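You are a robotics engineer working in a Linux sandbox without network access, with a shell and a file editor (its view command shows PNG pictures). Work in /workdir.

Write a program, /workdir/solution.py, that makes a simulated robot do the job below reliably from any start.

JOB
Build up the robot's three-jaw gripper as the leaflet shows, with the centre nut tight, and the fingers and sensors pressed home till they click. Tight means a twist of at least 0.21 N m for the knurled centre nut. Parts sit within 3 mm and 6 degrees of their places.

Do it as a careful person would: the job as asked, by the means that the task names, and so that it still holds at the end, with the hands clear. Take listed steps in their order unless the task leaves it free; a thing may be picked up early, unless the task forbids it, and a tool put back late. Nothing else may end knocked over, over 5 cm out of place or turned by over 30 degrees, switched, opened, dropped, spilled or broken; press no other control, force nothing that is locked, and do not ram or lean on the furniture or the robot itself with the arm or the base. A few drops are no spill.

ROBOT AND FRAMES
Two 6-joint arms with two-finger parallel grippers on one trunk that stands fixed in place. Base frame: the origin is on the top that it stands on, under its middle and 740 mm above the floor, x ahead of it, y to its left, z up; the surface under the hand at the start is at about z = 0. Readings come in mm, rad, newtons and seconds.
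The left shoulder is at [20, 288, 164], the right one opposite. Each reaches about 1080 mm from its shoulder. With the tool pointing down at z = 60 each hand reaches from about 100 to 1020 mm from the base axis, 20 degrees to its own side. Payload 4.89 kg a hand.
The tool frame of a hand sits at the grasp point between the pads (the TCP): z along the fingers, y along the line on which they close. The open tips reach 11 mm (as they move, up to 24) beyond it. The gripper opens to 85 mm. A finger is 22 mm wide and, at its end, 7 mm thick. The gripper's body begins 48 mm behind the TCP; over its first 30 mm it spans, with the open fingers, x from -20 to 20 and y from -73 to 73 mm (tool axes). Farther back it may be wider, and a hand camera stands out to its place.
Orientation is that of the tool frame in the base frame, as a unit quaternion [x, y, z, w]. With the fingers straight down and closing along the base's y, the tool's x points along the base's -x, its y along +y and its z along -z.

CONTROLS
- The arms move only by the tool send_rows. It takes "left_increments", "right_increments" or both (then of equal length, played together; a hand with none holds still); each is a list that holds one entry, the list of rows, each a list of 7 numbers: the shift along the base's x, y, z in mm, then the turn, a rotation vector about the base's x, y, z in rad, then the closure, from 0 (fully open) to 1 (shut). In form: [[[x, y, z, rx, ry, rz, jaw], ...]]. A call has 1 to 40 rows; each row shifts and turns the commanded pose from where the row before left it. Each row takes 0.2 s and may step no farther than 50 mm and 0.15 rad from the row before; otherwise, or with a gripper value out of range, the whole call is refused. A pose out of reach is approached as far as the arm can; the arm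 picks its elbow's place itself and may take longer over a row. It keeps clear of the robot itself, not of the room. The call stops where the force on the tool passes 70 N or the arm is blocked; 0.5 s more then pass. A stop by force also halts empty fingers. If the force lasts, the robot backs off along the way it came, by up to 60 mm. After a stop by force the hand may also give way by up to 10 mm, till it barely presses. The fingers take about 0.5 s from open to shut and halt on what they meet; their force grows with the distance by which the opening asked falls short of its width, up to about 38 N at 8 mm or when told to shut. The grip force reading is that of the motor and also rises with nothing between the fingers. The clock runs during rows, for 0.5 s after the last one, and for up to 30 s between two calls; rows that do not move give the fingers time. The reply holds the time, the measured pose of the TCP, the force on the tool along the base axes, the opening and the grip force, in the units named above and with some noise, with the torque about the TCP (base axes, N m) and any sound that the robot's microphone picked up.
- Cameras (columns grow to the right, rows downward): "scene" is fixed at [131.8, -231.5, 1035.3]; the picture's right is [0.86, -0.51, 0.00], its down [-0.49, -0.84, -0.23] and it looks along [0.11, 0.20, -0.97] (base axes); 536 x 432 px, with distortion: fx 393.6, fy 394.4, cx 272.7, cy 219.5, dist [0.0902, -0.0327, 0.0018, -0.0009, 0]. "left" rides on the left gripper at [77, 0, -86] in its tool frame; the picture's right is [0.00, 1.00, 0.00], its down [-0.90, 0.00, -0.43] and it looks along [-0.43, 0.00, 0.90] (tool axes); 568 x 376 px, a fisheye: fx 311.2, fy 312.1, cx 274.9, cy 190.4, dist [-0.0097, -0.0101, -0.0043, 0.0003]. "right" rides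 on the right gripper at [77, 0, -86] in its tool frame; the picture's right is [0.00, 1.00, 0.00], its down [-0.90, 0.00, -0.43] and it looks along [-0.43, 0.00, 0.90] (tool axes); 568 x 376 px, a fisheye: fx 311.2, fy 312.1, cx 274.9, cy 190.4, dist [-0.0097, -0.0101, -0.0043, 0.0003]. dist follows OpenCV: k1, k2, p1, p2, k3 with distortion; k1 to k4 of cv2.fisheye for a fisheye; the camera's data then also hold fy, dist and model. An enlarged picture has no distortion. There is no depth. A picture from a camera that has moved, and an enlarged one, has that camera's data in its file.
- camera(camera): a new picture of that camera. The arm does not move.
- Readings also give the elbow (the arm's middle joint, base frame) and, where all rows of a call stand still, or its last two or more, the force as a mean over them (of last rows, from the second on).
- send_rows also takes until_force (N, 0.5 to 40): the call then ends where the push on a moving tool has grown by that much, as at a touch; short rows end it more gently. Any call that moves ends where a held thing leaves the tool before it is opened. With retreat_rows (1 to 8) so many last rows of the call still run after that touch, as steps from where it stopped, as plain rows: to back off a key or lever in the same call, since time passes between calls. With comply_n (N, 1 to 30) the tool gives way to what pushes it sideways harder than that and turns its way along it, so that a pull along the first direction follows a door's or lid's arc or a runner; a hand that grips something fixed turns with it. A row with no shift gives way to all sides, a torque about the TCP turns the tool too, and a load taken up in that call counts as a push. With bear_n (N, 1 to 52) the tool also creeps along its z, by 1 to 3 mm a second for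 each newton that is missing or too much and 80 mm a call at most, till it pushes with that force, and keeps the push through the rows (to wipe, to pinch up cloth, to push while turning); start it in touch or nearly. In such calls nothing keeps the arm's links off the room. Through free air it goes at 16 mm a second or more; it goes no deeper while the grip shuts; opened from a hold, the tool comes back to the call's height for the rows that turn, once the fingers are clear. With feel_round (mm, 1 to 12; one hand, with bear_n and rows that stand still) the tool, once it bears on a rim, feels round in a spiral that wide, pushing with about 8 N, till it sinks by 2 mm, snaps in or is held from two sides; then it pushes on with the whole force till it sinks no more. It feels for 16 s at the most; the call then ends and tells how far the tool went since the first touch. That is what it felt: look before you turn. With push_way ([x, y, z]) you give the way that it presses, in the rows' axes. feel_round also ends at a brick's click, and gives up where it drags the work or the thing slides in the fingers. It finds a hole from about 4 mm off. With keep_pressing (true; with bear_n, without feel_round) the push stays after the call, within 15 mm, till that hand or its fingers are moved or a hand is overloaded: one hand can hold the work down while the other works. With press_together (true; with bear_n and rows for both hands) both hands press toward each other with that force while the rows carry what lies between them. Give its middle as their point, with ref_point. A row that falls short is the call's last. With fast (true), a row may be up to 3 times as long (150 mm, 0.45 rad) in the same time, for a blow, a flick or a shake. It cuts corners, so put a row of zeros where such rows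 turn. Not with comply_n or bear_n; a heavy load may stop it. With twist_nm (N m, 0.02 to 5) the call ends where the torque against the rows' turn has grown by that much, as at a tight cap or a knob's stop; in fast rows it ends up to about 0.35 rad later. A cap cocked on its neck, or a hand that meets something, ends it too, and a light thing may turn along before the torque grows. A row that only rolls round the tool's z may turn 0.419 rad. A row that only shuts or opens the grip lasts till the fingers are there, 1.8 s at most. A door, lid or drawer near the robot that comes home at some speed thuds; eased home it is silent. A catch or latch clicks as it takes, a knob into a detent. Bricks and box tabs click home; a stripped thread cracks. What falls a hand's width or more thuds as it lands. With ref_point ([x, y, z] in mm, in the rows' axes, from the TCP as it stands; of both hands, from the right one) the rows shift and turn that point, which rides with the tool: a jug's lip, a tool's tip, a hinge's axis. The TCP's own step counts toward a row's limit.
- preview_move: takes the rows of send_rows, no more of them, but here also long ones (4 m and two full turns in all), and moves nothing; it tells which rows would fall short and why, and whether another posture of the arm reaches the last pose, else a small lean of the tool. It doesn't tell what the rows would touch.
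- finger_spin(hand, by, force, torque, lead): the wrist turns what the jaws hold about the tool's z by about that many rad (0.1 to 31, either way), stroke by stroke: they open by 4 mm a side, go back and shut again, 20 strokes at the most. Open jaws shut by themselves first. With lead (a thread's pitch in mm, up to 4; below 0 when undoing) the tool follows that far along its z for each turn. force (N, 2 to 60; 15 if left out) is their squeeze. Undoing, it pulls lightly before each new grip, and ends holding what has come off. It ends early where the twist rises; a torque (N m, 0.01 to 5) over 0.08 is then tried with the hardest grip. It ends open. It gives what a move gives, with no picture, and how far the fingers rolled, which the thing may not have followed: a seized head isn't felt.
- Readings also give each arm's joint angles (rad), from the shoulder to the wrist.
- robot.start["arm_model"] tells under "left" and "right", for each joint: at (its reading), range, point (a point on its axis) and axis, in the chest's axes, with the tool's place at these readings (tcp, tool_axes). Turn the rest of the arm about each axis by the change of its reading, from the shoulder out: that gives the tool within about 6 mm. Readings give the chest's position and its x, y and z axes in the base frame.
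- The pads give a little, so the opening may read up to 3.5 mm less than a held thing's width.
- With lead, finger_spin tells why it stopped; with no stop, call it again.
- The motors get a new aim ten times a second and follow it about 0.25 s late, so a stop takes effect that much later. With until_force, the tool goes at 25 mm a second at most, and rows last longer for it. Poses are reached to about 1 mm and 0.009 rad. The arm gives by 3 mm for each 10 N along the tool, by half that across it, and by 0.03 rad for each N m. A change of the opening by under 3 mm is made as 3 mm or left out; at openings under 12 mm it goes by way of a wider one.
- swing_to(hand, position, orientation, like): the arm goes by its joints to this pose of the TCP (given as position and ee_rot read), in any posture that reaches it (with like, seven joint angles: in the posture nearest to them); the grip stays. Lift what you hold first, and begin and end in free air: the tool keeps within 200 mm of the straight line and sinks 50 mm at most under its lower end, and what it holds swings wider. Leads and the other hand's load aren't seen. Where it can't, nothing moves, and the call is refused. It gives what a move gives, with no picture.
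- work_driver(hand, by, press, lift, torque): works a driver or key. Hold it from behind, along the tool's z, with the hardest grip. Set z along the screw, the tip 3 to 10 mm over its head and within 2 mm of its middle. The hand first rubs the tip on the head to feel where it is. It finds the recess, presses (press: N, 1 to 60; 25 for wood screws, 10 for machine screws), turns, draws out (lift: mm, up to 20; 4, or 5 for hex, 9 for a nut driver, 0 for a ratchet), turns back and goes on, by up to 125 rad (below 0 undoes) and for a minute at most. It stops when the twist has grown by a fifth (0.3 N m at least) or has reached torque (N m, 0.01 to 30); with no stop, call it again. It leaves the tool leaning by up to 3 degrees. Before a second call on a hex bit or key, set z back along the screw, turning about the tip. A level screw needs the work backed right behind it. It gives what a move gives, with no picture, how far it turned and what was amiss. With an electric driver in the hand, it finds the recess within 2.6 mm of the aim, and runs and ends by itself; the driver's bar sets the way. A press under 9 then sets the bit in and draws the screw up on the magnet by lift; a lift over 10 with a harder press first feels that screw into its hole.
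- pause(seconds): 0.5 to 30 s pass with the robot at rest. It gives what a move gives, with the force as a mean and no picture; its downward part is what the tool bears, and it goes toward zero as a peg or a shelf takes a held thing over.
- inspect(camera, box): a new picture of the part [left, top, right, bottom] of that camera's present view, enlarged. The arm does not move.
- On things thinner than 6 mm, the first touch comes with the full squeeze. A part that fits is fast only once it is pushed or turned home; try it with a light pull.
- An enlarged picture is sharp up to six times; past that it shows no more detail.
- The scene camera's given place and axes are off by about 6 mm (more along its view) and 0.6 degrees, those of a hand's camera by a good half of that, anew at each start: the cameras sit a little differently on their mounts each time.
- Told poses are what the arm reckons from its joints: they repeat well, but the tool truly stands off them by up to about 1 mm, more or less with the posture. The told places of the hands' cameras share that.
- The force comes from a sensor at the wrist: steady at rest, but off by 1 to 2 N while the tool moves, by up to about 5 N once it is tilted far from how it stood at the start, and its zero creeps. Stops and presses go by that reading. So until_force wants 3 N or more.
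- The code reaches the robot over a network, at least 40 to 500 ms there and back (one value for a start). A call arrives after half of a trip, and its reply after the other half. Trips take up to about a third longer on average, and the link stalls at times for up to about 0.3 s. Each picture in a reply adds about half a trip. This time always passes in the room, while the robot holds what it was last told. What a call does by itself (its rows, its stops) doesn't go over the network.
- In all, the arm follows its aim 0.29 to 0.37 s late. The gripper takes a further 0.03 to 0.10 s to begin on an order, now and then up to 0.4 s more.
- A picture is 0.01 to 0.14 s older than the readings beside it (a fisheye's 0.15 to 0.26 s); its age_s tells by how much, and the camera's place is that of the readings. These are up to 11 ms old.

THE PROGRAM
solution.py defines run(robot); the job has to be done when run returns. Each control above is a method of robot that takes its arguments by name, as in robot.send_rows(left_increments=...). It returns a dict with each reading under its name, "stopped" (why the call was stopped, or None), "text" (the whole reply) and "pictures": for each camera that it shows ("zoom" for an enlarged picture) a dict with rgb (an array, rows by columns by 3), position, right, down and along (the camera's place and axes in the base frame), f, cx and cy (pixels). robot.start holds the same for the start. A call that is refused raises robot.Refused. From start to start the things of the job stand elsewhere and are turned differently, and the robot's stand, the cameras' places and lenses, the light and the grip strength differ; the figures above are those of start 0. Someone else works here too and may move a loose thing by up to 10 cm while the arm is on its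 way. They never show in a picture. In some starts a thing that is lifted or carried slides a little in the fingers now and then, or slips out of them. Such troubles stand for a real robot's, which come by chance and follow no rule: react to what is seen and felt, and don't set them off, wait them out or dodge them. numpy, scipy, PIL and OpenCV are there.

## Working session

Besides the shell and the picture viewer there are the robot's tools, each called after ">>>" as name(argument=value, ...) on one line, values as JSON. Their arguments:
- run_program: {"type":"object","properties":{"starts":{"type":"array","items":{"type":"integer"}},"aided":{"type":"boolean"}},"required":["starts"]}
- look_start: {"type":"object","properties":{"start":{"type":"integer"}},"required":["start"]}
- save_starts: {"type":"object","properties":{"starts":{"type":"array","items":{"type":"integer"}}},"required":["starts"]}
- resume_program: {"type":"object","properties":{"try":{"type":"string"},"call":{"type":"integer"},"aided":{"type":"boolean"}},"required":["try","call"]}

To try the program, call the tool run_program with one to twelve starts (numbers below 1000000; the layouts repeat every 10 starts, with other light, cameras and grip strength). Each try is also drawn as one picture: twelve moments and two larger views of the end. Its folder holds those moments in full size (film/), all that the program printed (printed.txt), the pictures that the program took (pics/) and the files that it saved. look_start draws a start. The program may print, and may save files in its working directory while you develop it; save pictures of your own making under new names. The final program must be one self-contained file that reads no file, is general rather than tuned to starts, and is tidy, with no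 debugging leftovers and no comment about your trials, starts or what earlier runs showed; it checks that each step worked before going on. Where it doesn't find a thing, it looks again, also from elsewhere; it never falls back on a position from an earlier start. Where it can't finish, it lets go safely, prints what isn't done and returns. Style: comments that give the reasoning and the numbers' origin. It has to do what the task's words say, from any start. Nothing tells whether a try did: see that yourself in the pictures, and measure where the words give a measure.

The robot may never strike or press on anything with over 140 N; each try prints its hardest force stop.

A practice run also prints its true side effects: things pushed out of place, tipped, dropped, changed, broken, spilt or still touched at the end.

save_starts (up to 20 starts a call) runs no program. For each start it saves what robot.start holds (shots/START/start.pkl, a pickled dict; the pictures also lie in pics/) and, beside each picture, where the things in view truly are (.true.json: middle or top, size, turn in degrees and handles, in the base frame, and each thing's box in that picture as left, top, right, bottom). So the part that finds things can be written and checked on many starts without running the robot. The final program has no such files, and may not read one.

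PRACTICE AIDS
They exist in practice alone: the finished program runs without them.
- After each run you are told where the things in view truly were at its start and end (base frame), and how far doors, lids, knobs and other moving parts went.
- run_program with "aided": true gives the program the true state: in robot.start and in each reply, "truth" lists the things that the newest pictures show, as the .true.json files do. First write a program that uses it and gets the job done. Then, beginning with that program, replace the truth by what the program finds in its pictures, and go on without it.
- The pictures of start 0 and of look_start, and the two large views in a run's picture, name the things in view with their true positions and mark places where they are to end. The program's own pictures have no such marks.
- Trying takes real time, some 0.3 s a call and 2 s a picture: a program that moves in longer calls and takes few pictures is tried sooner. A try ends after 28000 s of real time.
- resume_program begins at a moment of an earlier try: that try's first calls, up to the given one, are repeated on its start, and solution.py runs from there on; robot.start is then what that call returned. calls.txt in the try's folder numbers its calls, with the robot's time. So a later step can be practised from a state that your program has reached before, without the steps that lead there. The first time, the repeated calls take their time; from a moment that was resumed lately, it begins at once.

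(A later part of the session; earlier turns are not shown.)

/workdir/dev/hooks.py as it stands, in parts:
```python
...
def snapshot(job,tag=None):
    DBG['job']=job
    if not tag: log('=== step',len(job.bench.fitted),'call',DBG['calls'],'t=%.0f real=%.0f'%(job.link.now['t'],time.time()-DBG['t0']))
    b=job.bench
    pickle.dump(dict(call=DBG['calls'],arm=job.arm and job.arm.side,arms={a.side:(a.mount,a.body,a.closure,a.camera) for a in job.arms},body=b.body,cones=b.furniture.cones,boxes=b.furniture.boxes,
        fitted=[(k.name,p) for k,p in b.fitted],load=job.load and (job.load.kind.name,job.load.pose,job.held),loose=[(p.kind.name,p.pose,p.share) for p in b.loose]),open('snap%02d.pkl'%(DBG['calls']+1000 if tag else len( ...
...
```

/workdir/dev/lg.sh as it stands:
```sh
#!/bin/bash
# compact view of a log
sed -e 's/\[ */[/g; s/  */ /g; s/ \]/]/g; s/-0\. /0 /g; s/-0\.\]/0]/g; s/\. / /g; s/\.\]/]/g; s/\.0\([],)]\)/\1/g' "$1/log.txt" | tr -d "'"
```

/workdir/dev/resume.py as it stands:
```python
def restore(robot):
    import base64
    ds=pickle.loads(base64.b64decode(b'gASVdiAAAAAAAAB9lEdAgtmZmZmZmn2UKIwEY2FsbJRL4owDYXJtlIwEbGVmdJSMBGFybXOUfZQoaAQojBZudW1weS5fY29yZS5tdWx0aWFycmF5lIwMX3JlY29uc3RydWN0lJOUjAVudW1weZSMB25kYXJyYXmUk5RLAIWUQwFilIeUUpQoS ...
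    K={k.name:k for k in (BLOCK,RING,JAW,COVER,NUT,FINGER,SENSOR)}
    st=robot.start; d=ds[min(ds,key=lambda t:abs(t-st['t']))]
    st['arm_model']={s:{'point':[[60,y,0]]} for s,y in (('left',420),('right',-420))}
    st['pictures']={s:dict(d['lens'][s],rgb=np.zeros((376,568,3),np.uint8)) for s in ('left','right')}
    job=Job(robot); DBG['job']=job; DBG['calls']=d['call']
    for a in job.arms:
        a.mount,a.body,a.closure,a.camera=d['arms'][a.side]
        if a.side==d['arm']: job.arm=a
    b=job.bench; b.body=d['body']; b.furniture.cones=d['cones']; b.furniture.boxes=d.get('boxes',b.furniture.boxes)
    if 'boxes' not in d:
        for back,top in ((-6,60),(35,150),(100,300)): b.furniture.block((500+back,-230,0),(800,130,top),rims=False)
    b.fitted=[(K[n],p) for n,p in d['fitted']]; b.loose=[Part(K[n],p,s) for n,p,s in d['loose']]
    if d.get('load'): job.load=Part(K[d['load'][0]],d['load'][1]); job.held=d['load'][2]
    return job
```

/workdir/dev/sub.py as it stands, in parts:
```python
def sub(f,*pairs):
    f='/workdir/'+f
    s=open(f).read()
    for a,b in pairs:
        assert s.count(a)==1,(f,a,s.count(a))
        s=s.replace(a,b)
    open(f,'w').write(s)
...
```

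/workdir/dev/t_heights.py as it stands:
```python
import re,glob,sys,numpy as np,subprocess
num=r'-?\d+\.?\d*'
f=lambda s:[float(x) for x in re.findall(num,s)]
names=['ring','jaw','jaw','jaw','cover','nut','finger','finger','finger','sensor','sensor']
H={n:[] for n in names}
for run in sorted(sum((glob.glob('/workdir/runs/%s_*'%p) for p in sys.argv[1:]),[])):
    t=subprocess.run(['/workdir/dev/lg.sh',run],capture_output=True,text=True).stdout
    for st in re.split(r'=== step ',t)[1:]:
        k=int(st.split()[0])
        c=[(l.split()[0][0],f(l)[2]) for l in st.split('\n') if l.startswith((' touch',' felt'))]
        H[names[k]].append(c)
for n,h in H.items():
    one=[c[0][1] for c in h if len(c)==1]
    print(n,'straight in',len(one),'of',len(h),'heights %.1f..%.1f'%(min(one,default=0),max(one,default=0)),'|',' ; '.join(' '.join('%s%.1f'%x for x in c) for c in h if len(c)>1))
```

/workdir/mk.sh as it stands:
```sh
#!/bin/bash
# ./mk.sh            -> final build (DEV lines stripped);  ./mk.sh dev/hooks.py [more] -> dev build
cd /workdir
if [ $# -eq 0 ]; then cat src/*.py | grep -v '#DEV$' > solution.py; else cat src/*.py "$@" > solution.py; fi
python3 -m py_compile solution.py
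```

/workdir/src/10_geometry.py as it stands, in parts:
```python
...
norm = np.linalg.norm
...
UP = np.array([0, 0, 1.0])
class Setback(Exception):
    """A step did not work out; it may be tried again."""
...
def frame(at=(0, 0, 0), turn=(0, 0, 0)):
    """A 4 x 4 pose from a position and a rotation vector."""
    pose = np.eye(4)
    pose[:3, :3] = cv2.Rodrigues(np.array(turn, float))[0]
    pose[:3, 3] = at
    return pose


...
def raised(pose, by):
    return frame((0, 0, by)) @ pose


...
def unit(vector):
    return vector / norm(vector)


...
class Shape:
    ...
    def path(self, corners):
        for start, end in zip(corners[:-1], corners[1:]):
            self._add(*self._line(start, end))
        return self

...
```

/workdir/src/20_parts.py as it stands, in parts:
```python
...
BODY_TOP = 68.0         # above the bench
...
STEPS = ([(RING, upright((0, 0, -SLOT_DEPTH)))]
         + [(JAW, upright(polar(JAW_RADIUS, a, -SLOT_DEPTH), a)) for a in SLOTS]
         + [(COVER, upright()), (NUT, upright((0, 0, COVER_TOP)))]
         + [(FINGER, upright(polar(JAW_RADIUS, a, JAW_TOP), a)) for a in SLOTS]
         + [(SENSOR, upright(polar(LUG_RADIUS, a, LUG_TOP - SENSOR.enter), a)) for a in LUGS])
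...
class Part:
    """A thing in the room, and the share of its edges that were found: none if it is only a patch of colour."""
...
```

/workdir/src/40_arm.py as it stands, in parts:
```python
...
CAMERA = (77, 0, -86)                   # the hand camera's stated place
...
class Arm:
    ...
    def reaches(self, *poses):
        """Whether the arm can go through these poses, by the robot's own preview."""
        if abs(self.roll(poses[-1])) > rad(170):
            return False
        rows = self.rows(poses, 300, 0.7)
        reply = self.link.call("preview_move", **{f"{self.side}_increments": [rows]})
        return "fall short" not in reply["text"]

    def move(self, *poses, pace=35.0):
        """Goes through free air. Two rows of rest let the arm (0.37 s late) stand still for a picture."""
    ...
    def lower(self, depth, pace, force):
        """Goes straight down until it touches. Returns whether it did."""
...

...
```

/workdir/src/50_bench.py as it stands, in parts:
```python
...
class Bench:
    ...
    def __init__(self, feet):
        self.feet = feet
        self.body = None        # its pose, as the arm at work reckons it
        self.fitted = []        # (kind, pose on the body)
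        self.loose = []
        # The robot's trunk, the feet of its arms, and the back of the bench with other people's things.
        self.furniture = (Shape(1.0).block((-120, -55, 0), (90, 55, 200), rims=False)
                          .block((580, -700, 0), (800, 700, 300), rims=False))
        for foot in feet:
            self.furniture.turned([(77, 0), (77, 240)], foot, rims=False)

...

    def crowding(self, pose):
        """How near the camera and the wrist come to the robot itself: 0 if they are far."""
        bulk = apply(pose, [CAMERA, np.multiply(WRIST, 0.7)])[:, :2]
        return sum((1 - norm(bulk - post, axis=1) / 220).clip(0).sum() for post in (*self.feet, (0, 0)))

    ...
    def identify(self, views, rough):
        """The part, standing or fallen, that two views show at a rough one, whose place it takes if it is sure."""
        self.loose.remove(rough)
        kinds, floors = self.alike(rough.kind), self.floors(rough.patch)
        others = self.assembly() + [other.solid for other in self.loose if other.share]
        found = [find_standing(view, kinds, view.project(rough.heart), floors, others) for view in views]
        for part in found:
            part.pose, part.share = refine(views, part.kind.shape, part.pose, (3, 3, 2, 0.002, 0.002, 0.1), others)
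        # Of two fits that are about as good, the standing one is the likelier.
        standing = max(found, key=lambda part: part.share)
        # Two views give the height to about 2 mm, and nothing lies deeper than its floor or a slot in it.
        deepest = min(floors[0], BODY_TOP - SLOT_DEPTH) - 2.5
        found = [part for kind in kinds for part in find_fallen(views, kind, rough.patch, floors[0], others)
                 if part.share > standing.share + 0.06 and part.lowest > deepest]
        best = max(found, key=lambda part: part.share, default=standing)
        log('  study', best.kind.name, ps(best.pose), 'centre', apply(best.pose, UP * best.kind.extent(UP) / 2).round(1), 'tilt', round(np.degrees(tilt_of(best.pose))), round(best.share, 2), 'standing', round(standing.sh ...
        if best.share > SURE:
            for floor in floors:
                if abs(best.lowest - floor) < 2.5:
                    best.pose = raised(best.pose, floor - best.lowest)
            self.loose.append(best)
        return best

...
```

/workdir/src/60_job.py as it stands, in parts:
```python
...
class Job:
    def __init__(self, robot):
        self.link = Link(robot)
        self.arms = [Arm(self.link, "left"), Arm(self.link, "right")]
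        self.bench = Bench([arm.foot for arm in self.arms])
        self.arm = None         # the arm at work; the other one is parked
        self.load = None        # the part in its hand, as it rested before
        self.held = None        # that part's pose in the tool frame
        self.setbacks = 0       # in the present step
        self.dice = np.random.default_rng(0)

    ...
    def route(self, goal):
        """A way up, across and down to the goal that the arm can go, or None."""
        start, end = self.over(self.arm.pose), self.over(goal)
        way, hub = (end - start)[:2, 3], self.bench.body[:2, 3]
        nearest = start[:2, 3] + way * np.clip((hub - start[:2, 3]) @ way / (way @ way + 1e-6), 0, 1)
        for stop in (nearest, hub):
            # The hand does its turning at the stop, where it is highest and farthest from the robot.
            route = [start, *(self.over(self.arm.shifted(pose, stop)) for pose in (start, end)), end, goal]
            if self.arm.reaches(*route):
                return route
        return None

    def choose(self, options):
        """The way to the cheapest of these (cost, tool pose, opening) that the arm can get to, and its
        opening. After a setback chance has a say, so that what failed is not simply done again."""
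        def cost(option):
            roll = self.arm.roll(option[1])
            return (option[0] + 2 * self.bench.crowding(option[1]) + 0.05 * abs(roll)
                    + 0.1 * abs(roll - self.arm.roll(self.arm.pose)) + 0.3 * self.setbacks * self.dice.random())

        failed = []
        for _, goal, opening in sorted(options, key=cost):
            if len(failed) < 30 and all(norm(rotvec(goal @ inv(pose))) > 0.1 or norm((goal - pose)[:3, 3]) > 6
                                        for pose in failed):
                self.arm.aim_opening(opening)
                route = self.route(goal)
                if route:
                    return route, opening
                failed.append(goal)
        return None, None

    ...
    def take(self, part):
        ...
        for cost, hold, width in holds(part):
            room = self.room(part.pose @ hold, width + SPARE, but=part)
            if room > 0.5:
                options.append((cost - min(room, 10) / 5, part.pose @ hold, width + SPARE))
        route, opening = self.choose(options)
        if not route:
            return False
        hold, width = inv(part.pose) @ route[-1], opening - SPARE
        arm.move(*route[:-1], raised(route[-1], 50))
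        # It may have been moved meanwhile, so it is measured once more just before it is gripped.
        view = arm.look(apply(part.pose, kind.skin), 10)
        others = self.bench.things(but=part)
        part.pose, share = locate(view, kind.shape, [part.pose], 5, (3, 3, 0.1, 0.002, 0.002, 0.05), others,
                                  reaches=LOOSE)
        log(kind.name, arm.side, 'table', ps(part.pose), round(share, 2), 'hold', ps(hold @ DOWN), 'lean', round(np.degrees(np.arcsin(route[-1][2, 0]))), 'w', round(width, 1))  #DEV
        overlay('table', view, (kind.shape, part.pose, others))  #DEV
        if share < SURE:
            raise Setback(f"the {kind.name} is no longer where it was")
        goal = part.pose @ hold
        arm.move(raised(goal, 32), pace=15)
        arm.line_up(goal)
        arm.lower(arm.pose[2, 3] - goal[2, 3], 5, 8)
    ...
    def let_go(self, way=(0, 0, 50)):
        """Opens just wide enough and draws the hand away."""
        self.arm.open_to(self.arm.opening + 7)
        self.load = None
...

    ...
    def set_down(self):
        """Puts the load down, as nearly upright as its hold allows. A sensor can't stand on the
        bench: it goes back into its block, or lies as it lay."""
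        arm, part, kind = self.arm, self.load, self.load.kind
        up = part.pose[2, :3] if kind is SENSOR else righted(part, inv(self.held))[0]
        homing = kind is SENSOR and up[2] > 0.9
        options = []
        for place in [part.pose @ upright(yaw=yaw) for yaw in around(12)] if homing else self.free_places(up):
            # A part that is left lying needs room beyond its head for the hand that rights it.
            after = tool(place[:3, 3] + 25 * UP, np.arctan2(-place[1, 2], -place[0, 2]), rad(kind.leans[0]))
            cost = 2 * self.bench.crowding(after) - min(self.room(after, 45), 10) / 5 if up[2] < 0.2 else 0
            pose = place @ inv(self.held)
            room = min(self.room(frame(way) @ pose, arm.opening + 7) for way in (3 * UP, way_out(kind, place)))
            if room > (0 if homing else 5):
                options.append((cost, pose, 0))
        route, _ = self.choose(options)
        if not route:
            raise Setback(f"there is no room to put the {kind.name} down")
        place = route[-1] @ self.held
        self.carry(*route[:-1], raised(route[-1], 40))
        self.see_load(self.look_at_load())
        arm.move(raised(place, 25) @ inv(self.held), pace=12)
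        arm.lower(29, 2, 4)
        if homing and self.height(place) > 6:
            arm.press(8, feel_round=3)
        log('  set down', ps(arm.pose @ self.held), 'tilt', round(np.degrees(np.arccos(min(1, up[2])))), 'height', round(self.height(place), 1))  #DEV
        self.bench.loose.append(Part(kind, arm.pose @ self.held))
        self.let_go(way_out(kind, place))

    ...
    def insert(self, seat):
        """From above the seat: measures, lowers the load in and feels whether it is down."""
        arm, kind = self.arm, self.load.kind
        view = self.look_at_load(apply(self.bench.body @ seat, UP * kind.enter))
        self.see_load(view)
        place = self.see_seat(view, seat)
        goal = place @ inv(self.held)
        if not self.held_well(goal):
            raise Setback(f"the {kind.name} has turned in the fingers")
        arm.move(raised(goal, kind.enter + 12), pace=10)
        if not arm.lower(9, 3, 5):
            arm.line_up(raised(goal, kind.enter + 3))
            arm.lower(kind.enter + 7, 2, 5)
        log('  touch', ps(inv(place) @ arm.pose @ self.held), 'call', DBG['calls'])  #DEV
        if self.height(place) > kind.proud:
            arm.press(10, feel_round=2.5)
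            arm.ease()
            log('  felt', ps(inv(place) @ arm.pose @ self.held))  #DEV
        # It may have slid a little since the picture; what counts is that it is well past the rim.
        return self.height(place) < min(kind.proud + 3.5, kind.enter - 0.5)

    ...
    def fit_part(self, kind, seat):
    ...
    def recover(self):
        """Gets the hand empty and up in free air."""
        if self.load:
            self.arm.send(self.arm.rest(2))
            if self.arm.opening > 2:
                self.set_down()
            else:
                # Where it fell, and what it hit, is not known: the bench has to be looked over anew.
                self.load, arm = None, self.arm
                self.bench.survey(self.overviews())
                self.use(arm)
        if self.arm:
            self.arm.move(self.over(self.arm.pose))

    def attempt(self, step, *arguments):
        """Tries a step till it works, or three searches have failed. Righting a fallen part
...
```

```bash
cd /workdir; python3 - <<'E'
import sys; sys.path.insert(0,'dev')
from sub import sub
sub('src/50_bench.py',
("""    def crowding(self, pose):
""","""    def outward(self, pose):
        \"\"\"The level direction that leads away from the nearest of the robot's feet and trunk.\"\"\"
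        return unit(np.r_[min((pose[:2, 3] - post for post in self.posts), key=norm), 0])

    def crowding(self, pose):
"""),
("for post in (*self.feet, (0, 0)))","for post in self.posts)"),
("""        self.feet = feet
""","""        self.feet, self.posts = feet, [*feet, (0, 0)]
"""),
("""            for floor in floors:
                if abs(best.lowest - floor) < 2.5:
""","""            # On the bench it rests on a floor; on the assembly it may hang on a pin or the stud.
            for floor in floors:
                if abs(best.lowest - floor) < 2.5 and floor < BODY_TOP:
"""))
sub('src/60_job.py',
("""        self.dice = np""","""        self.dead_ends = []     # tool poses on the way to which an arm got stuck
        self.dice = np"""),
("""        for stop in (nearest, hub):
""","""        # Right on the margin that the robot keeps to itself, a hand that got down may not get up again.
        inward = frame(-self.bench.outward(goal) * (4 if self.setbacks < 2 else 1))
        for stop in (nearest, hub):
"""),
("if self.arm.reaches(*route):\n                return route","if self.arm.reaches(*route, inward @ goal, inward @ end):\n                return route"),
("""norm((goal - pose)[:3, 3]) > 6
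                                        for pose in failed):""","""norm((goal - pose)[:3, 3]) > 6
                                        for pose in failed + self.dead_ends):"""),
("""        arm.move(*route[:-1], raised(route[-1], 50))
""","""        try:
            arm.move(*route[:-1], raised(route[-1], 50))
        except Setback:
            self.dead_ends.append(route[-1])
            raise
"""),
("""            raise Setback(f"there is no room to put the {kind.name} down")
""","""            # With nowhere better to go, it is eased onto whatever is below.
            arm.lower(Part(kind, arm.pose @ self.held).lowest + 3, 3, 4)
            self.let_go()
            return
"""),
("min(kind.proud + 3.5, kind.enter - 0.5)","min(kind.proud + 2, kind.enter - 0.5)"),
("""        \"\"\"Gets the hand empty and up in free air.\"\"\"
""","""        \"\"\"Gets the hand empty and up in free air.\"\"\"
        if self.arm and not self.arm.reaches(raised(self.arm.pose, 80)):
            # It is up against the robot's margin to itself, and has to draw away before it can rise.
            self.arm.move(frame(8 * self.bench.outward(self.arm.pose) + 2 * UP) @ self.arm.pose)
"""))
E
python3 dev/mkresume.py 026_start53 7 026_start53 1265
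cat > dev/exp8.py <<'E'
def run(robot):
    job=restore(robot); first=[1] if job.load else []
    def step(kind,seat):
        if first: first.pop(); job.load=load; raise Setback('resumed')
        job.fit_part(kind,seat)
    load,job.load=job.load,None
    n=len(job.bench.fitted)
    for kind,seat in STEPS[n:n+1]:
        snapshot(job)
        if not job.attempt(step,kind,seat): break
    print('fitted',len(job.bench.fitted),'from',n)
E
python3 - <<'E'
s=open('/workdir/dev/mkresume.py').read()
s=s.replace("""        a.mount,a.body,a.closure,a.camera=d['arms'][a.side]
""","""        a.mount,a.body,a.closure,a.camera=d['arms'][a.side][:4]; a.camera[:3,3]=CAMERA
        a.offset=d['arms'][a.side][4] if len(d['arms'][a.side])>4 else np.zeros(3)
""")
open('/workdir/dev/mkresume.py','w').write(s)
s=open('/workdir/dev/hooks.py').read()
s=s.replace("a.closure,a.camera)","a.closure,a.camera,a.offset)")
open('/workdir/dev/hooks.py','w').write(s)
E
sed -i "/DBG.setdefault('offs'/d" src/40_arm.py
python3 dev/mkresume.py 026_start53 7 026_start53 1265; ./mk.sh dev/hooks.py dev/resume.py dev/exp8.py
```

```text
026_start53 call 226 t 603.2
026_start53 call 265 t 661.7
026_start53 call 226 t 603.2
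026_start53 call 265 t 661.7
```

>>> resume_program(try="026_start53", call=226)

```text
start 53: the program ran to its end; ended at 644 s after 32 calls; force stops 0; side effects: none; picture: runs/029_start53/film.png
truly, at the start (base frame, mm): bronze wedge ring middle [150.0, 32.0, 11.0], turned -120.0 degrees; base jaw middle [296.0, 88.0, 16.0], turned -117.0 degrees; base jaw middle [353.0, 143.0, 16.0], turned -68.0 degrees; base jaw middle [390.0, 260.0, 16.0], turned -93.0 degrees; slotted cover middle [372.0, -152.0, 9.0], turned -93.0 degrees; knurled centre nut middle [101.0, 114.0, 9.0], turned -93.0 degrees; gripper finger middle [233.0, -215.0, 22.0], turned -69.0 degrees; gripper finger middle [105.0, -319.0, 22.0], turned -61.0 degrees; gripper finger middle [287.0, -400.0, 22.0], turned -106.0 degrees; jaw sensor middle [111.0, 265.0, 33.0], turned -81.0 degrees; jaw sensor middle [118.0, 222.0, 33.0], turned -81.0 degrees; lid middle [615.0, -550.0, 160.0], turned -90.0 degrees; travel mug middle [615.0, -550.0, 77.0], turned -90.0 degrees; leaflet middle [629.0, -158.0, 133.0], turned -86.0 degrees
truly, at the end (base frame, mm): base jaw middle [291.0, -50.0, 72.0], turned 0.0 degrees; base jaw middle [245.0, -23.0, 72.0], turned 120.0 degrees; base jaw middle [244.0, -77.0, 72.0], turned 60.0 degrees; slotted cover middle [260.0, -51.0, 77.0], turned -90.0 degrees; knurled centre nut middle [260.0, -50.0, 95.0], turned 160.0 degrees; gripper finger middle [291.0, -50.0, 99.0], turned 172.0 degrees; gripper finger middle [245.0, -23.0, 99.0], turned -16.0 degrees; gripper finger middle [287.0, -400.0, 22.0], turned -106.0 degrees; jaw sensor middle [111.0, 265.0, 33.0], turned -81.0 degrees; jaw sensor middle [118.0, 222.0, 33.0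], turned -81.0 degrees; sensor block middle [115.0, 244.0, 12.0], turned -81.0 degrees; leaflet middle [629.0, -158.0, 133.0], turned -86.0 degrees
fitted 8 from 7
```

```bash
cd /workdir; ls runs | tail -3; dev/lg.sh runs/029_start53 | cut -c1-220 | head -40; grep -n "dead_ends\|outward\|inward" src/*.py | cut -c1-140
```

```text
028_start53
028_start58
029_start53
=== step 7 call 226 t=603 real=2
 sight [(finger, [105, -320, 23], 0.91)]
 preview: the arm would meet the robots body
 preview: the arm would meet the robots body
 preview: the arm would meet the robots body
 preview: the arm would meet the robots body
 preview: the arm would meet the robots body
 preview: the arm would meet the robots body
 preview: the arm would meet the robots body
 preview: the arm would meet the robots body
 preview: the arm would meet the robots body
 preview: the arm would meet the robots body
gripper finger left table [105.7 -320.1 0.1] r[-0.1 0.1 0] 0.97 hold [6.8 11.8 32.3] r[-16.7 -9.7 -119.1] lean -16 w 15.0
 gripped 14.9 34.1 [0 0.5 0.5] [0 -0.1 0.1] r[-0.1 -0.1 0.3]
 in hand [0.1 0.1 0] r[-0.1 0.1 0] 0.74 14.9
 ref [0.1 0 0] swing [0 -0.1 0] 0.74
 in hand [0 0 -0.2] r[0.2 -0.2 0] 0.7 14.9
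 in hand [-0.1 -0.1 -0.2] r[0.2 -0.2 0] 0.71 14.9
 in hand [-1.1 -1.9 -2.7] r[3.5 -1.9 0] 0.76 14.9
 slide [0 0 0.1] swing [-0.1 0.3 0] 0.7
 body [0.1 0.5 0] r[0 0 0] 0.88
 jaw [0 -0.7 0] r[0 0 0.6] 0.78
 touch [0 0 0.5] r[0.2 0.3 -0.2] call 253
 #254 t=639 send_rows: heard: snap
 pressed 20 [242.79 -10.98 108.36] [-2.1 3.6 19.8]
 seated [-0.1 -0.6 0] r[0.2 0.1 0] 0.9
src/50_bench.py:52:    def outward(self, pose):
src/60_job.py:94:        self.dead_ends = []     # tool poses on the way to which an arm got stuck
src/60_job.py:146:        inward = frame(-self.bench.outward(goal) * (4 if self.setbacks < 2 else 1))
src/60_job.py:150:            if self.arm.reaches(*route, inward @ goal, inward @ end):
src/60_job.py:165:                                        for pose in failed + self.dead_ends):
src/60_job.py:330:            self.dead_ends.append(route[-1])
src/60_job.py:623:            self.arm.move(frame(8 * self.bench.outward(self.arm.pose) + 2 * UP) @ self.arm.pose)
```

>>> resume_program(try="026_start53", call=265)

```text
start 53: the program ran to its end; ended at 751 s after 46 calls; force stops 0; side effects: none; picture: runs/030_start53/film.png
truly, at the start (base frame, mm): bronze wedge ring middle [150.0, 32.0, 11.0], turned -120.0 degrees; base jaw middle [296.0, 88.0, 16.0], turned -117.0 degrees; base jaw middle [353.0, 143.0, 16.0], turned -68.0 degrees; base jaw middle [390.0, 260.0, 16.0], turned -93.0 degrees; slotted cover middle [372.0, -152.0, 9.0], turned -93.0 degrees; knurled centre nut middle [101.0, 114.0, 9.0], turned -93.0 degrees; gripper finger middle [233.0, -215.0, 22.0], turned -69.0 degrees; gripper finger middle [105.0, -319.0, 22.0], turned -61.0 degrees; gripper finger middle [287.0, -400.0, 22.0], turned -106.0 degrees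; jaw sensor middle [111.0, 265.0, 33.0], turned -81.0 degrees; jaw sensor middle [118.0, 222.0, 33.0], turned -81.0 degrees; lid middle [615.0, -550.0, 160.0], turned -90.0 degrees; travel mug middle [615.0, -550.0, 77.0], turned -90.0 degrees; leaflet middle [629.0, -158.0, 133.0], turned -86.0 degrees
truly, at the end (base frame, mm): base jaw middle [291.0, -50.0, 72.0], turned 0.0 degrees; base jaw middle [245.0, -23.0, 72.0], turned 120.0 degrees; base jaw middle [244.0, -77.0, 72.0], turned 60.0 degrees; slotted cover middle [260.0, -51.0, 77.0], turned -90.0 degrees; knurled centre nut middle [260.0, -50.0, 95.0], turned 160.0 degrees; gripper finger middle [291.0, -50.0, 99.0], turned 172.0 degrees; gripper finger middle [245.0, -23.0, 99.0], turned -30.0 degrees; gripper finger middle [287.0, -400.0, 22.0], turned -106.0 degrees; jaw sensor middle [111.0, 265.0, 33.0], turned -81.0 degrees; jaw sensor middle [118.0, 222.0, 33.0], turned -81.0 degrees; sensor block middle [115.0, 244.0, 12.0], turned -81.0 degrees; leaflet middle [629.0, -158.0, 133.0], turned -86.0 degrees
Setback: resumed
fitted 8 from 7
```

```bash
cd /workdir; ./mk.sh; cp solution.py /tmp/final_b.py; ./mk.sh dev/hooks.py
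```

```text
(no output)
```

>>> run_program(starts=[61,62,63,64,65,66,67,68,69,70])

```text
start 61: the program ran to its end; ended at 894 s after 356 calls; force stops 0; side effects: none; picture: runs/031_start61/film.png
truly, at the start (base frame, mm): bronze wedge ring middle [151.0, -26.0, 11.0], turned -82.0 degrees; base jaw middle [274.0, 91.0, 16.0], turned -121.0 degrees; base jaw middle [183.0, 36.0, 16.0], turned -128.0 degrees; base jaw middle [231.0, 147.0, 16.0], turned -87.0 degrees; slotted cover middle [294.0, -247.0, 9.0], turned -98.0 degrees; knurled centre nut middle [123.0, 113.0, 9.0], turned -93.0 degrees; gripper finger middle [198.0, -166.0, 22.0], turned -77.0 degrees; gripper finger middle [299.0, -352.0, 22.0], turned -68.0 degrees; gripper finger middle [209.0, -371.0, 22.0], turned -122.0 degrees; jaw sensor middle [129.0, 255.0, 33.0], turned -65.0 degrees; jaw sensor middle [148.0, 215.0, 33.0], turned -65.0 degrees; lid middle [615.0, -550.0, 160.0], turned -90.0 degrees; travel mug middle [615.0, -550.0, 77.0], turned -90.0 degrees; leaflet middle [648.0, -25.0, 133.0], turned -93.0 degrees
truly, at the end (base frame, mm): bronze wedge ring middle [260.0, -50.0, 67.0], turned -98.0 degrees; base jaw middle [245.0, -23.0, 72.0], turned 120.0 degrees; base jaw middle [291.0, -50.0, 72.0], turned -180.0 degrees; base jaw middle [245.0, -76.0, 72.0], turned 60.0 degrees; slotted cover middle [261.0, -50.0, 77.0], turned -90.0 degrees; knurled centre nut middle [260.0, -50.0, 95.0], turned -138.0 degrees; gripper finger middle [291.0, -50.0, 99.0], turned -171.0 degrees; gripper finger middle [245.0, -23.0, 99.0], turned 57.0 degrees; gripper finger middle [245.0, -76.0, 99.0], turned 58.0 degrees; jaw sensor middle [289.0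, -100.0, 63.0], turned -65.0 degrees; jaw sensor middle [289.0, 0.0, 63.0], turned 54.0 degrees
Setback: the base jaw was not caught properly
Setback: stopped in row 14 (right hand): the held thing left the tool; the commanded pose is now the measured one
The gripper is built up.

start 62: the program ran to its end; ended at 1544 s after 695 calls; force stops 0; side effects: none; picture: runs/031_start62/film.png
truly, at the start (base frame, mm): bronze wedge ring middle [236.0, 91.0, 11.0], turned -95.0 degrees; base jaw middle [252.0, 176.0, 16.0], turned -113.0 degrees; base jaw middle [205.0, 193.0, 16.0], turned -62.0 degrees; base jaw middle [159.0, 150.0, 16.0], turned -74.0 degrees; slotted cover middle [194.0, -136.0, 9.0], turned -74.0 degrees; gripper finger middle [299.0, -257.0, 22.0], turned -105.0 degrees; gripper finger middle [318.0, -213.0, 22.0], turned -84.0 degrees; gripper finger middle [218.0, -362.0, 22.0], turned -78.0 degrees; jaw sensor middle [189.0, 329.0, 33.0], turned -94.0 degrees; jaw sensor middle [186.0, 285.0, 33.0], turned -94.0 degrees; leaflet middle [583.0, 65.0, 133.0], turned -70.0 degrees; lid middle [615.0, -500.0, 160.0], turned -90.0 degrees; travel mug middle [615.0, -500.0, 77.0], turned -90.0 degrees; tape measure middle [615.0, 430.0, 33.0], turned -65.0 degrees
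truly, at the end (base frame, mm): bronze wedge ring middle [260.0, 0.0, 67.0], turned -10.0 degrees; base jaw middle [291.0, 0.0, 72.0], turned 0.0 degrees; base jaw middle [245.0, 26.0, 72.0], turned 120.0 degrees; base jaw middle [245.0, -26.0, 72.0], turned 60.0 degrees; slotted cover middle [260.0, 0.0, 77.0], turned 149.0 degrees; knurled centre nut middle [260.0, 0.0, 95.0], turned -156.0 degrees; gripper finger middle [245.0, 26.0, 99.0], turned 16.0 degrees; gripper finger middle [291.0, 0.0, 99.0], turned -172.0 degrees; gripper finger middle [245.0, -26.0, 99.0], turned 102.0 degrees; jaw sensor middle [289.0, -50.0, 63.0], turned -65.0 degrees; jaw sensor middle [289.0, 50.0, 63.0], turned 101.0 degrees
Setback: stopped in row 8 (right hand): the held thing left the tool; the commanded pose is now the measured one
Setback: the wedge ring has to be put down for a better hold
Setback: stopped in row 6 (right hand): the held thing left the tool; the commanded pose is now the measured one
Setback: the wedge ring has to be put down for a better hold
Setback: the slotted cover does not go in
Setback: stopped in row 6 (left hand): the held thing left the tool; the commanded pose is now the measured one
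Setback: the slotted cover does not go in
The gripper is built up.

start 63: the program ran to its end; ended at 938 s after 370 calls; force stops 0; side effects: none; picture: runs/031_start63/film.png
truly, at the start (base frame, mm): bronze wedge ring middle [150.0, 32.0, 11.0], turned -120.0 degrees; base jaw middle [296.0, 88.0, 16.0], turned -117.0 degrees; base jaw middle [353.0, 143.0, 16.0], turned -68.0 degrees; base jaw middle [390.0, 260.0, 16.0], turned -93.0 degrees; slotted cover middle [372.0, -152.0, 9.0], turned -93.0 degrees; knurled centre nut middle [101.0, 114.0, 9.0], turned -93.0 degrees; gripper finger middle [233.0, -215.0, 22.0], turned -69.0 degrees; gripper finger middle [287.0, -400.0, 22.0], turned -106.0 degrees; jaw sensor middle [111.0, 265.0, 33.0], turned -81.0 degrees; jaw sensor middle [118.0, 222.0, 33.0], turned -81.0 degrees; lid middle [615.0, -550.0, 160.0], turned -90.0 degrees; travel mug middle [615.0, -550.0, 77.0], turned -90.0 degrees; leaflet middle [629.0, -158.0, 133.0], turned -86.0 degrees; tape measure middle [615.0, 380.0, 33.0], turned -65.0 degrees
truly, at the end (base frame, mm): bronze wedge ring middle [260.0, -50.0, 67.0], turned -150.0 degrees; base jaw middle [291.0, -50.0, 72.0], turned 0.0 degrees; base jaw middle [244.0, -22.0, 72.0], turned 120.0 degrees; base jaw middle [244.0, -77.0, 72.0], turned -119.0 degrees; slotted cover middle [260.0, -50.0, 77.0], turned -90.0 degrees; knurled centre nut middle [260.0, -50.0, 95.0], turned 126.0 degrees; gripper finger middle [291.0, -50.0, 99.0], turned 171.0 degrees; gripper finger middle [244.0, -22.0, 99.0], turned -16.0 degrees; gripper finger middle [244.0, -77.0, 99.0], turned 44.0 degrees; jaw sensor middle [289.0, -100.0, 63.0], turned -82.0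 degrees; jaw sensor middle [289.0, 0.0, 63.0], turned 50.0 degrees
Setback: the centre nut has to be put down for a better hold
Setback: stopped in row 20 (right hand): the held thing left the tool; the commanded pose is now the measured one
The gripper is built up.

start 64: the program ran to its end; ended at 1166 s after 455 calls; force stops 0; side effects: none; picture: runs/031_start64/film.png
truly, at the start (base frame, mm): bronze wedge ring middle [171.0, 122.0, 11.0], turned -65.0 degrees; base jaw middle [303.0, 139.0, 16.0], turned -59.0 degrees; base jaw middle [377.0, 197.0, 16.0], turned -111.0 degrees; base jaw middle [208.0, 232.0, 16.0], turned -128.0 degrees; slotted cover middle [353.0, -180.0, 9.0], turned -93.0 degrees; knurled centre nut middle [246.0, 183.0, 9.0], turned -107.0 degrees; gripper finger middle [227.0, -189.0, 22.0], turned -59.0 degrees; gripper finger middle [297.0, -317.0, 22.0], turned -89.0 degrees; gripper finger middle [190.0, -247.0, 22.0], turned -116.0 degrees; jaw sensor middle [118.0, 265.0, 33.0], turned -64.0 degrees; jaw sensor middle [138.0, 225.0, 33.0], turned -64.0 degrees; leaflet middle [612.0, -3.0, 133.0], turned -81.0 degrees; lid middle [615.0, -500.0, 160.0], turned -90.0 degrees; travel mug middle [615.0, -500.0, 77.0], turned -90.0 degrees; tape measure middle [615.0, 430.0, 33.0], turned -65.0 degrees
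truly, at the end (base frame, mm): bronze wedge ring middle [260.0, 0.0, 67.0], turned -124.0 degrees; base jaw middle [291.0, 0.0, 72.0], turned -180.0 degrees; base jaw middle [245.0, 27.0, 72.0], turned 120.0 degrees; base jaw middle [245.0, -27.0, 72.0], turned -119.0 degrees; slotted cover middle [260.0, 0.0, 77.0], turned -90.0 degrees; knurled centre nut middle [260.0, 0.0, 95.0], turned 60.0 degrees; gripper finger middle [291.0, 0.0, 99.0], turned -179.0 degrees; gripper finger middle [245.0, -27.0, 99.0], turned 31.0 degrees; gripper finger middle [245.0, 27.0, 99.0], turned 4.0 degrees; jaw sensor middle [289.0, -50.0, 63.0], turned -65.0 degrees; jaw sensor middle [289.0, 50.0, 63.0], turned 55.0 degrees
Setback: the wedge ring was not caught properly
Setback: stopped in row 5 (right hand): the held thing left the tool; the commanded pose is now the measured one
Setback: the centre nut has to be put down for a better hold
Setback: the centre nut has to be put down for a better hold
The gripper is built up.

start 65: the program ran to its end; ended at 900 s after 335 calls; force stops 0; side effects: none; picture: runs/031_start65/film.png
truly, at the start (base frame, mm): bronze wedge ring middle [210.0, 98.0, 11.0], turned -56.0 degrees; base jaw middle [385.0, 86.0, 16.0], turned -94.0 degrees; base jaw middle [289.0, 166.0, 16.0], turned -97.0 degrees; base jaw middle [376.0, 254.0, 16.0], turned -93.0 degrees; slotted cover middle [259.0, -124.0, 9.0], turned -101.0 degrees; knurled centre nut middle [243.0, 176.0, 9.0], turned -99.0 degrees; gripper finger middle [106.0, -196.0, 22.0], turned -97.0 degrees; gripper finger middle [210.0, -239.0, 22.0], turned -69.0 degrees; gripper finger middle [344.0, -328.0, 22.0], turned -62.0 degrees; jaw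 sensor middle [192.0, 327.0, 33.0], turned -123.0 degrees; jaw sensor middle [168.0, 291.0, 33.0], turned -123.0 degrees; leaflet middle [577.0, 110.0, 133.0], turned -71.0 degrees; lid middle [615.0, -500.0, 160.0], turned -90.0 degrees; travel mug middle [615.0, -500.0, 77.0], turned -90.0 degrees; tape measure middle [615.0, 430.0, 33.0], turned -65.0 degrees
truly, at the end (base frame, mm): bronze wedge ring middle [260.0, 0.0, 67.0], turned -70.0 degrees; base jaw middle [292.0, 0.0, 72.0], turned 1.0 degrees; base jaw middle [245.0, 27.0, 72.0], turned 120.0 degrees; base jaw middle [245.0, -27.0, 72.0], turned 60.0 degrees; slotted cover middle [260.0, -1.0, 77.0], turned -90.0 degrees; knurled centre nut middle [260.0, 0.0, 95.0], turned -115.0 degrees; gripper finger middle [292.0, 0.0, 99.0], turned -127.0 degrees; gripper finger middle [245.0, 27.0, 99.0], turned 51.0 degrees; gripper finger middle [245.0, -27.0, 99.0], turned 57.0 degrees; jaw sensor middle [289.0, -50.0, 63.0], turned -93.0 degrees; jaw sensor middle [289.0, 50.0, 63.0], turned 41.0 degrees
Setback: the base jaw has to be put down for a better hold
The gripper is built up.

start 66: the program ran to its end; ended at 1260 s after 463 calls; force stops 0; side effects: none; picture: runs/031_start66/film.png
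truly, at the start (base frame, mm): bronze wedge ring middle [119.0, 59.0, 11.0], turned -124.0 degrees; base jaw middle [351.0, 83.0, 16.0], turned -90.0 degrees; base jaw middle [271.0, 232.0, 16.0], turned -66.0 degrees; base jaw middle [228.0, 243.0, 16.0], turned -124.0 degrees; slotted cover middle [338.0, -183.0, 9.0], turned -103.0 degrees; knurled centre nut middle [214.0, 160.0, 9.0], turned -119.0 degrees; gripper finger middle [100.0, -110.0, 22.0], turned -61.0 degrees; gripper finger middle [234.0, -177.0, 22.0], turned -105.0 degrees; gripper finger middle [153.0, -293.0, 22.0], turned -61.0 degrees; jaw sensor middle [111.0, 235.0, 33.0], turned -82.0 degrees; jaw sensor middle [117.0, 191.0, 33.0], turned -82.0 degrees; lid middle [615.0, -500.0, 160.0], turned -90.0 degrees; leaflet middle [629.0, -119.0, 133.0], turned -99.0 degrees; travel mug middle [615.0, -500.0, 77.0], turned -90.0 degrees; tape measure middle [615.0, 430.0, 33.0], turned -65.0 degrees
truly, at the end (base frame, mm): base jaw middle [245.0, 27.0, 72.0], turned 120.0 degrees; base jaw middle [290.0, 0.0, 72.0], turned 0.0 degrees; base jaw middle [245.0, -27.0, 72.0], turned -120.0 degrees; slotted cover middle [260.0, 0.0, 77.0], turned -89.0 degrees; knurled centre nut middle [260.0, 0.0, 95.0], turned -158.0 degrees; gripper finger middle [290.0, 0.0, 99.0], turned -31.0 degrees; gripper finger middle [245.0, 27.0, 99.0], turned 15.0 degrees; gripper finger middle [245.0, -27.0, 99.0], turned 89.0 degrees; jaw sensor middle [289.0, -50.0, 63.0], turned -84.0 degrees; jaw sensor middle [289.0, 50.0, 63.0], turned 4.0 degrees
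Setback: stopped in row 10 (right hand): the held thing left the tool; the commanded pose is now the measured one
Setback: stopped in row 6 (right hand): the held thing left the tool; the commanded pose is now the measured one
Setback: the base jaw is no longer where it was
Setback: stopped in row 6 (right hand): the held thing left the tool; the commanded pose is now the measured one
Setback: the base jaw has to be put down for a better hold
The gripper is built up.

start 67: the program ran to its end; ended at 810 s after 318 calls; force stops 0; side effects: none; picture: runs/031_start67/film.png
truly, at the start (base frame, mm): bronze wedge ring middle [198.0, 139.0, 11.0], turned -80.0 degrees; base jaw middle [313.0, 121.0, 16.0], turned -87.0 degrees; base jaw middle [379.0, 91.0, 16.0], turned -123.0 degrees; base jaw middle [241.0, 327.0, 16.0], turned -125.0 degrees; slotted cover middle [371.0, -63.0, 9.0], turned -121.0 degrees; knurled centre nut middle [340.0, 248.0, 9.0], turned -69.0 degrees; gripper finger middle [265.0, -144.0, 22.0], turned -92.0 degrees; gripper finger middle [76.0, -145.0, 22.0], turned -107.0 degrees; gripper finger middle [172.0, -377.0, 22.0], turned -108.0 degrees; jaw sensor middle [154.0, 318.0, 33.0], turned -73.0 degrees; jaw sensor middle [167.0, 276.0, 33.0], turned -73.0 degrees; lid middle [615.0, -500.0, 160.0], turned -90.0 degrees; tape measure middle [615.0, 430.0, 33.0], turned -65.0 degrees; leaflet middle [621.0, -64.0, 133.0], turned -84.0 degrees; travel mug middle [615.0, -500.0, 77.0], turned -90.0 degrees
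truly, at the end (base frame, mm): bronze wedge ring middle [260.0, 0.0, 67.0], turned -95.0 degrees; base jaw middle [292.0, 0.0, 72.0], turned 0.0 degrees; base jaw middle [244.0, 27.0, 72.0], turned 119.0 degrees; base jaw middle [245.0, -26.0, 72.0], turned 60.0 degrees; slotted cover middle [260.0, 0.0, 77.0], turned -90.0 degrees; knurled centre nut middle [260.0, 0.0, 95.0], turned -92.0 degrees; gripper finger middle [292.0, 0.0, 99.0], turned 118.0 degrees; gripper finger middle [244.0, 27.0, 99.0], turned 43.0 degrees; gripper finger middle [245.0, -26.0, 99.0], turned 102.0 degrees; jaw sensor middle [289.0, -50.0, 63.0], turned -72.0 degrees; jaw sensor middle [289.0, 50.0, 63.0], turned 76.0 degrees
Setback: stopped in row 6 (right hand): the held thing left the tool; the commanded pose is now the measured one
The gripper is built up.

start 68: the program ran to its end; ended at 691 s after 285 calls; force stops 0; side effects: none; picture: runs/031_start68/film.png
truly, at the start (base frame, mm): bronze wedge ring middle [208.0, 134.0, 11.0], turned -82.0 degrees; base jaw middle [265.0, 101.0, 16.0], turned -109.0 degrees; base jaw middle [350.0, 160.0, 16.0], turned -60.0 degrees; base jaw middle [383.0, 275.0, 16.0], turned -95.0 degrees; slotted cover middle [327.0, -137.0, 9.0], turned -100.0 degrees; knurled centre nut middle [206.0, 252.0, 9.0], turned -71.0 degrees; gripper finger middle [229.0, -161.0, 22.0], turned -88.0 degrees; gripper finger middle [96.0, -164.0, 22.0], turned -66.0 degrees; gripper finger middle [179.0, -360.0, 22.0], turned -127.0 degrees; jaw sensor middle [143.0, 310.0, 33.0], turned -83.0 degrees; jaw sensor middle [149.0, 266.0, 33.0], turned -83.0 degrees; lid middle [615.0, -500.0, 160.0], turned -90.0 degrees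; leaflet middle [612.0, 69.0, 133.0], turned -83.0 degrees; travel mug middle [615.0, -500.0, 77.0], turned -90.0 degrees; tape measure middle [615.0, 430.0, 33.0], turned -65.0 degrees
truly, at the end (base frame, mm): bronze wedge ring middle [260.0, 0.0, 67.0], turned -97.0 degrees; base jaw middle [290.0, 0.0, 72.0], turned 0.0 degrees; base jaw middle [244.0, 27.0, 72.0], turned 119.0 degrees; base jaw middle [245.0, -26.0, 72.0], turned 59.0 degrees; slotted cover middle [260.0, 0.0, 77.0], turned -91.0 degrees; knurled centre nut middle [260.0, 0.0, 95.0], turned -57.0 degrees; gripper finger middle [290.0, 0.0, 99.0], turned -177.0 degrees; gripper finger middle [244.0, 27.0, 99.0], turned 54.0 degrees; gripper finger middle [245.0, -26.0, 99.0], turned 53.0 degrees; jaw sensor middle [289.0, -50.0, 63.0], turned -53.0 degrees; jaw sensor middle [289.0, 50.0, 63.0], turned 111.0 degrees
The gripper is built up.

start 69: the program ran to its end; ended at 812 s after 313 calls; force stops 0; side effects: none; picture: runs/031_start69/film.png
truly, at the start (base frame, mm): bronze wedge ring middle [147.0, 159.0, 11.0], turned -109.0 degrees; base jaw middle [202.0, 188.0, 16.0], turned -78.0 degrees; base jaw middle [377.0, 134.0, 16.0], turned -66.0 degrees; base jaw middle [332.0, 297.0, 16.0], turned -80.0 degrees; slotted cover middle [387.0, -151.0, 9.0], turned -61.0 degrees; gripper finger middle [158.0, -219.0, 22.0], turned -76.0 degrees; gripper finger middle [319.0, -325.0, 22.0], turned -117.0 degrees; gripper finger middle [93.0, -285.0, 22.0], turned -107.0 degrees; jaw sensor middle [183.0, 318.0, 33.0], turned -123.0 degrees; jaw sensor middle [159.0, 281.0, 33.0], turned -123.0 degrees; lid middle [615.0, -500.0, 160.0], turned -90.0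 degrees; travel mug middle [615.0, -500.0, 77.0], turned -90.0 degrees; leaflet middle [620.0, -51.0, 133.0], turned -94.0 degrees; tape measure middle [615.0, 430.0, 33.0], turned -65.0 degrees
truly, at the end (base frame, mm): bronze wedge ring middle [260.0, 0.0, 67.0], turned -139.0 degrees; base jaw middle [245.0, 27.0, 72.0], turned 120.0 degrees; base jaw middle [290.0, 0.0, 72.0], turned -1.0 degrees; base jaw middle [244.0, -27.0, 72.0], turned 61.0 degrees; slotted cover middle [260.0, 0.0, 77.0], turned -91.0 degrees; knurled centre nut middle [260.0, 0.0, 95.0], turned -143.0 degrees; gripper finger middle [290.0, 0.0, 99.0], turned -167.0 degrees; gripper finger middle [244.0, -27.0, 99.0], turned 3.0 degrees; gripper finger middle [245.0, 27.0, 99.0], turned -47.0 degrees; jaw sensor middle [289.0, -50.0, 63.0], turned -94.0 degrees; jaw sensor middle [289.0, 50.0, 63.0], turned 26.0 degrees
Setback: stopped in row 9 (right hand): the held thing left the tool; the commanded pose is now the measured one
The gripper is built up.

start 70: the program ran to its end; ended at 764 s after 298 calls; force stops 0; side effects: none; picture: runs/031_start70/film.png
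truly, at the start (base frame, mm): bronze wedge ring middle [165.0, 2.0, 11.0], turned -78.0 degrees; base jaw middle [200.0, 121.0, 16.0], turned -54.0 degrees; base jaw middle [323.0, 150.0, 16.0], turned -58.0 degrees; base jaw middle [331.0, 210.0, 16.0], turned -78.0 degrees; slotted cover middle [243.0, -184.0, 9.0], turned -107.0 degrees; knurled centre nut middle [148.0, 178.0, 9.0], turned -85.0 degrees; gripper finger middle [139.0, -154.0, 22.0], turned -117.0 degrees; gripper finger middle [180.0, -280.0, 22.0], turned -78.0 degrees; gripper finger middle [292.0, -330.0, 22.0], turned -73.0 degrees; lid middle [615.0, -550.0, 160.0], turned -90.0 degrees; travel mug middle [615.0, -550.0, 77.0], turned -90.0 degrees; leaflet middle [654.0, -20.0, 133.0], turned -89.0 degrees
truly, at the end (base frame, mm): bronze wedge ring middle [260.0, -50.0, 67.0], turned -93.0 degrees; base jaw middle [291.0, -50.0, 72.0], turned 0.0 degrees; base jaw middle [244.0, -23.0, 72.0], turned 120.0 degrees; base jaw middle [245.0, -77.0, 72.0], turned 60.0 degrees; slotted cover middle [259.0, -50.0, 77.0], turned -90.0 degrees; knurled centre nut middle [260.0, -50.0, 95.0], turned -141.0 degrees; gripper finger middle [291.0, -50.0, 99.0], turned -132.0 degrees; gripper finger middle [244.0, -23.0, 99.0], turned 43.0 degrees; gripper finger middle [245.0, -77.0, 99.0], turned 32.0 degrees; jaw sensor middle [289.0, -100.0, 63.0], turned -93.0 degrees
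The gripper is built up.
```

```bash
cd /workdir; python3 dev/t_heights.py 031; python3 dev/t_stats.py 031; for s in 61 64; do dev/lg.sh runs/031_start$s | grep -B4 -A7 "not caught" | grep -v preview | cut -c1-190; echo; done; dev/lg.sh runs/031_start63 | grep -m1 -B9 "put down" | cut -c1-190;echo; dev/lg.sh runs/031_start65 | grep -m1 -B7 "put down" | cut -c1-190
```

```text
ring straight in 10 of 10 heights -0.8..0.1 | 
jaw straight in 25 of 30 heights -1.3..1.8 | t11.6 f0.0 ; t9.0 f-0.3 ; t3.8 f4.0 ; t10.9 f0.3 ; t4.7 f0.7
cover straight in 7 of 10 heights -0.4..1.1 | t9.8 f9.8 t9.7 f10.0 t9.9 f10.1 t9.2 f9.2 t9.0 f8.9 t9.2 f9.0 t0.7 ; t14.2 f0.2 ; t9.0 f-0.3
nut straight in 9 of 10 heights 7.0..7.7 | t8.0 f7.5
finger straight in 29 of 30 heights 0.3..2.3 | t13.5 f3.3
sensor straight in 10 of 20 heights 0.4..1.4 | t16.5 f1.2 ; t16.4 f-0.2 ; t16.5 f0.9 ; t17.2 f1.3 ; t17.2 f1.0 ; t17.0 f1.4 ; t16.7 f1.6 ; t15.9 f0.3 ; t16.6 f1.2 ; t16.4 f1.1
61 -0.6(-0.2) 0.5(2.8) -0.5(-0.4) t1
62 -0.5(0.4) 0.2(0.1) -0.7(2.7) t10 f10 t10 f10 t10 f10 t9 f9 t9 f9 t9 f9 t1
63 0.0(2.1) 0.7(0.4) 0.3(0.3) t0
64 -0.7(0.4) -0.8(0.6) -0.3(0.0) t0
65 -0.1(0.8) 0.6(0.9) 0.0(-0.4) t14 f0
66 -0.9(-4.2) 0.3(-0.1) -0.9(0.0) t0
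67 0.2(0.5) 0.5(0.0) -0.6(-1.0) t0
68 -0.1(0.3) 0.0(0.4) -0.8(0.7) t-0
69 0.7(0.1) 0.4(0.3) 0.8(0.2) t0
70 -0.4(0.4) 0.2(0.4) -1.9(-0.2) t9 f-0
-0.14666666666666664 0.613043409737208
=== step 1 call 47 t=111 real=248
 sight [(jaw, [183, 37, 16], 0.86)]
base jaw right table [183.1 36.7 -0.1] r[0 -0.1 52.5] 0.97 hold [0 0 37.2] r[0 0 0] lean 0 w 10.0
 gripped 0.0 22.4 [-0.5 -0.8 0.6] [0.1 -0.2 -0.3] r[-0.1 0.1 0.1]
SETBACK the base jaw was not caught properly call 57
 seated [-3.4 -0.7 0] r[0.2 0 0.1] 0.27
 seated [4 -0.3 0] r[-0.2 0.1 0.1] 0.35
 seated [2.9 0 0] r[-0.1 -0.1 1] 0.32
 sight []
 sight [(jaw, [141, 68, 16], 0.95)]
base jaw right table [141 67.3 -0.1] r[0 0.1 51.7] 0.98 hold [6.7 0 39.3] r[25.1 0 178.2] lean -16 w 10.0
 gripped 9.9 28.5 [-0.4 -0.2 0.2] [-0.3 -0.4 0.1] r[-0.4 0.2 0]

=== step 0 call 24 t=69 real=137
 sight [(ring, [172, 121, 11], 0.9)]
wedge ring right table [171.5 121.8 -0.4] r[0 0 0] 0.97 hold [0 0 36.6] r[0 0 180] lean 0 w 20.0
 gripped 0.0 18.3 [1.1 -0.6 0.2] [0.2 -0.1 0.2] r[0 0.2 0.3]
SETBACK the wedge ring was not caught properly call 34
 seated [-1.6 5 0] r[-0.3 0 0] 0.25
 seated [5.1 1.3 0] r[0 0 0] 0.23
 seated [-1.3 4 0] r[0.1 0 0] 0.28
 sight []
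 sight [(ring, [128, 155, 11], 0.88)]
 study wedge ring [128.4 154.1 0.9] r[-0.1 0 0.1] centre [128.4 154.2 12.2] tilt 0 0.83 standing 0.83 call 55
 TRUE []

 body [-0.2 0.2 0] r[0 0 0] 0.88
 touch [-0.1 -0.5 0.1] r[-0.3 -0.3 0] call 129
 seated [0.5 0.6 -0.1] r[0 0.1 -0.4] 0.85
=== step 5 call 132 t=275 real=632
 sight [(nut, [100, 113, 10], 1)]
centre nut right table [100.8 113.4 0.1] r[0 0 0] 1.0 hold [5.6 3.3 31.3] r[-20.9 -5.6 -148.7] lean -16 w 28.0
 gripped 27.7 35.7 [0.8 0.2 0] [-0.2 0 -0.8] r[-0.1 -0.1 -0.3]
 in hand [0 0 -0.5] r[-0.2 0 0] 0.92 27.7
 ref [0.6 0 -0.1] swing [-0.1 -0.1 0] 0.92
SETBACK the centre nut has to be put down for a better hold call 143

 seated [0.6 -0.3 0] r[-0.6 -0.1 1.3] 0.77
=== step 3 call 93 t=217 real=461
 sight [(jaw, [377, 255, 16], 0.83)]
base jaw right table [376.9 255.1 -0.1] r[-0.1 -0.1 87.2] 0.89 hold [0 0 37.1] r[0 0 -90] lean 0 w 19.5
 gripped 20.0 26.8 [0.3 0.4 1.3] [-0.1 0.6 0.1] r[-0.1 0.1 0]
 in hand [0.7 -1.2 -2.4] r[0.8 -0.1 0] 0.96 20.0
 ref [0.3 0.1 0] swing [-0.1 0.9 0] 0.96
SETBACK the base jaw has to be put down for a better hold call 104
```

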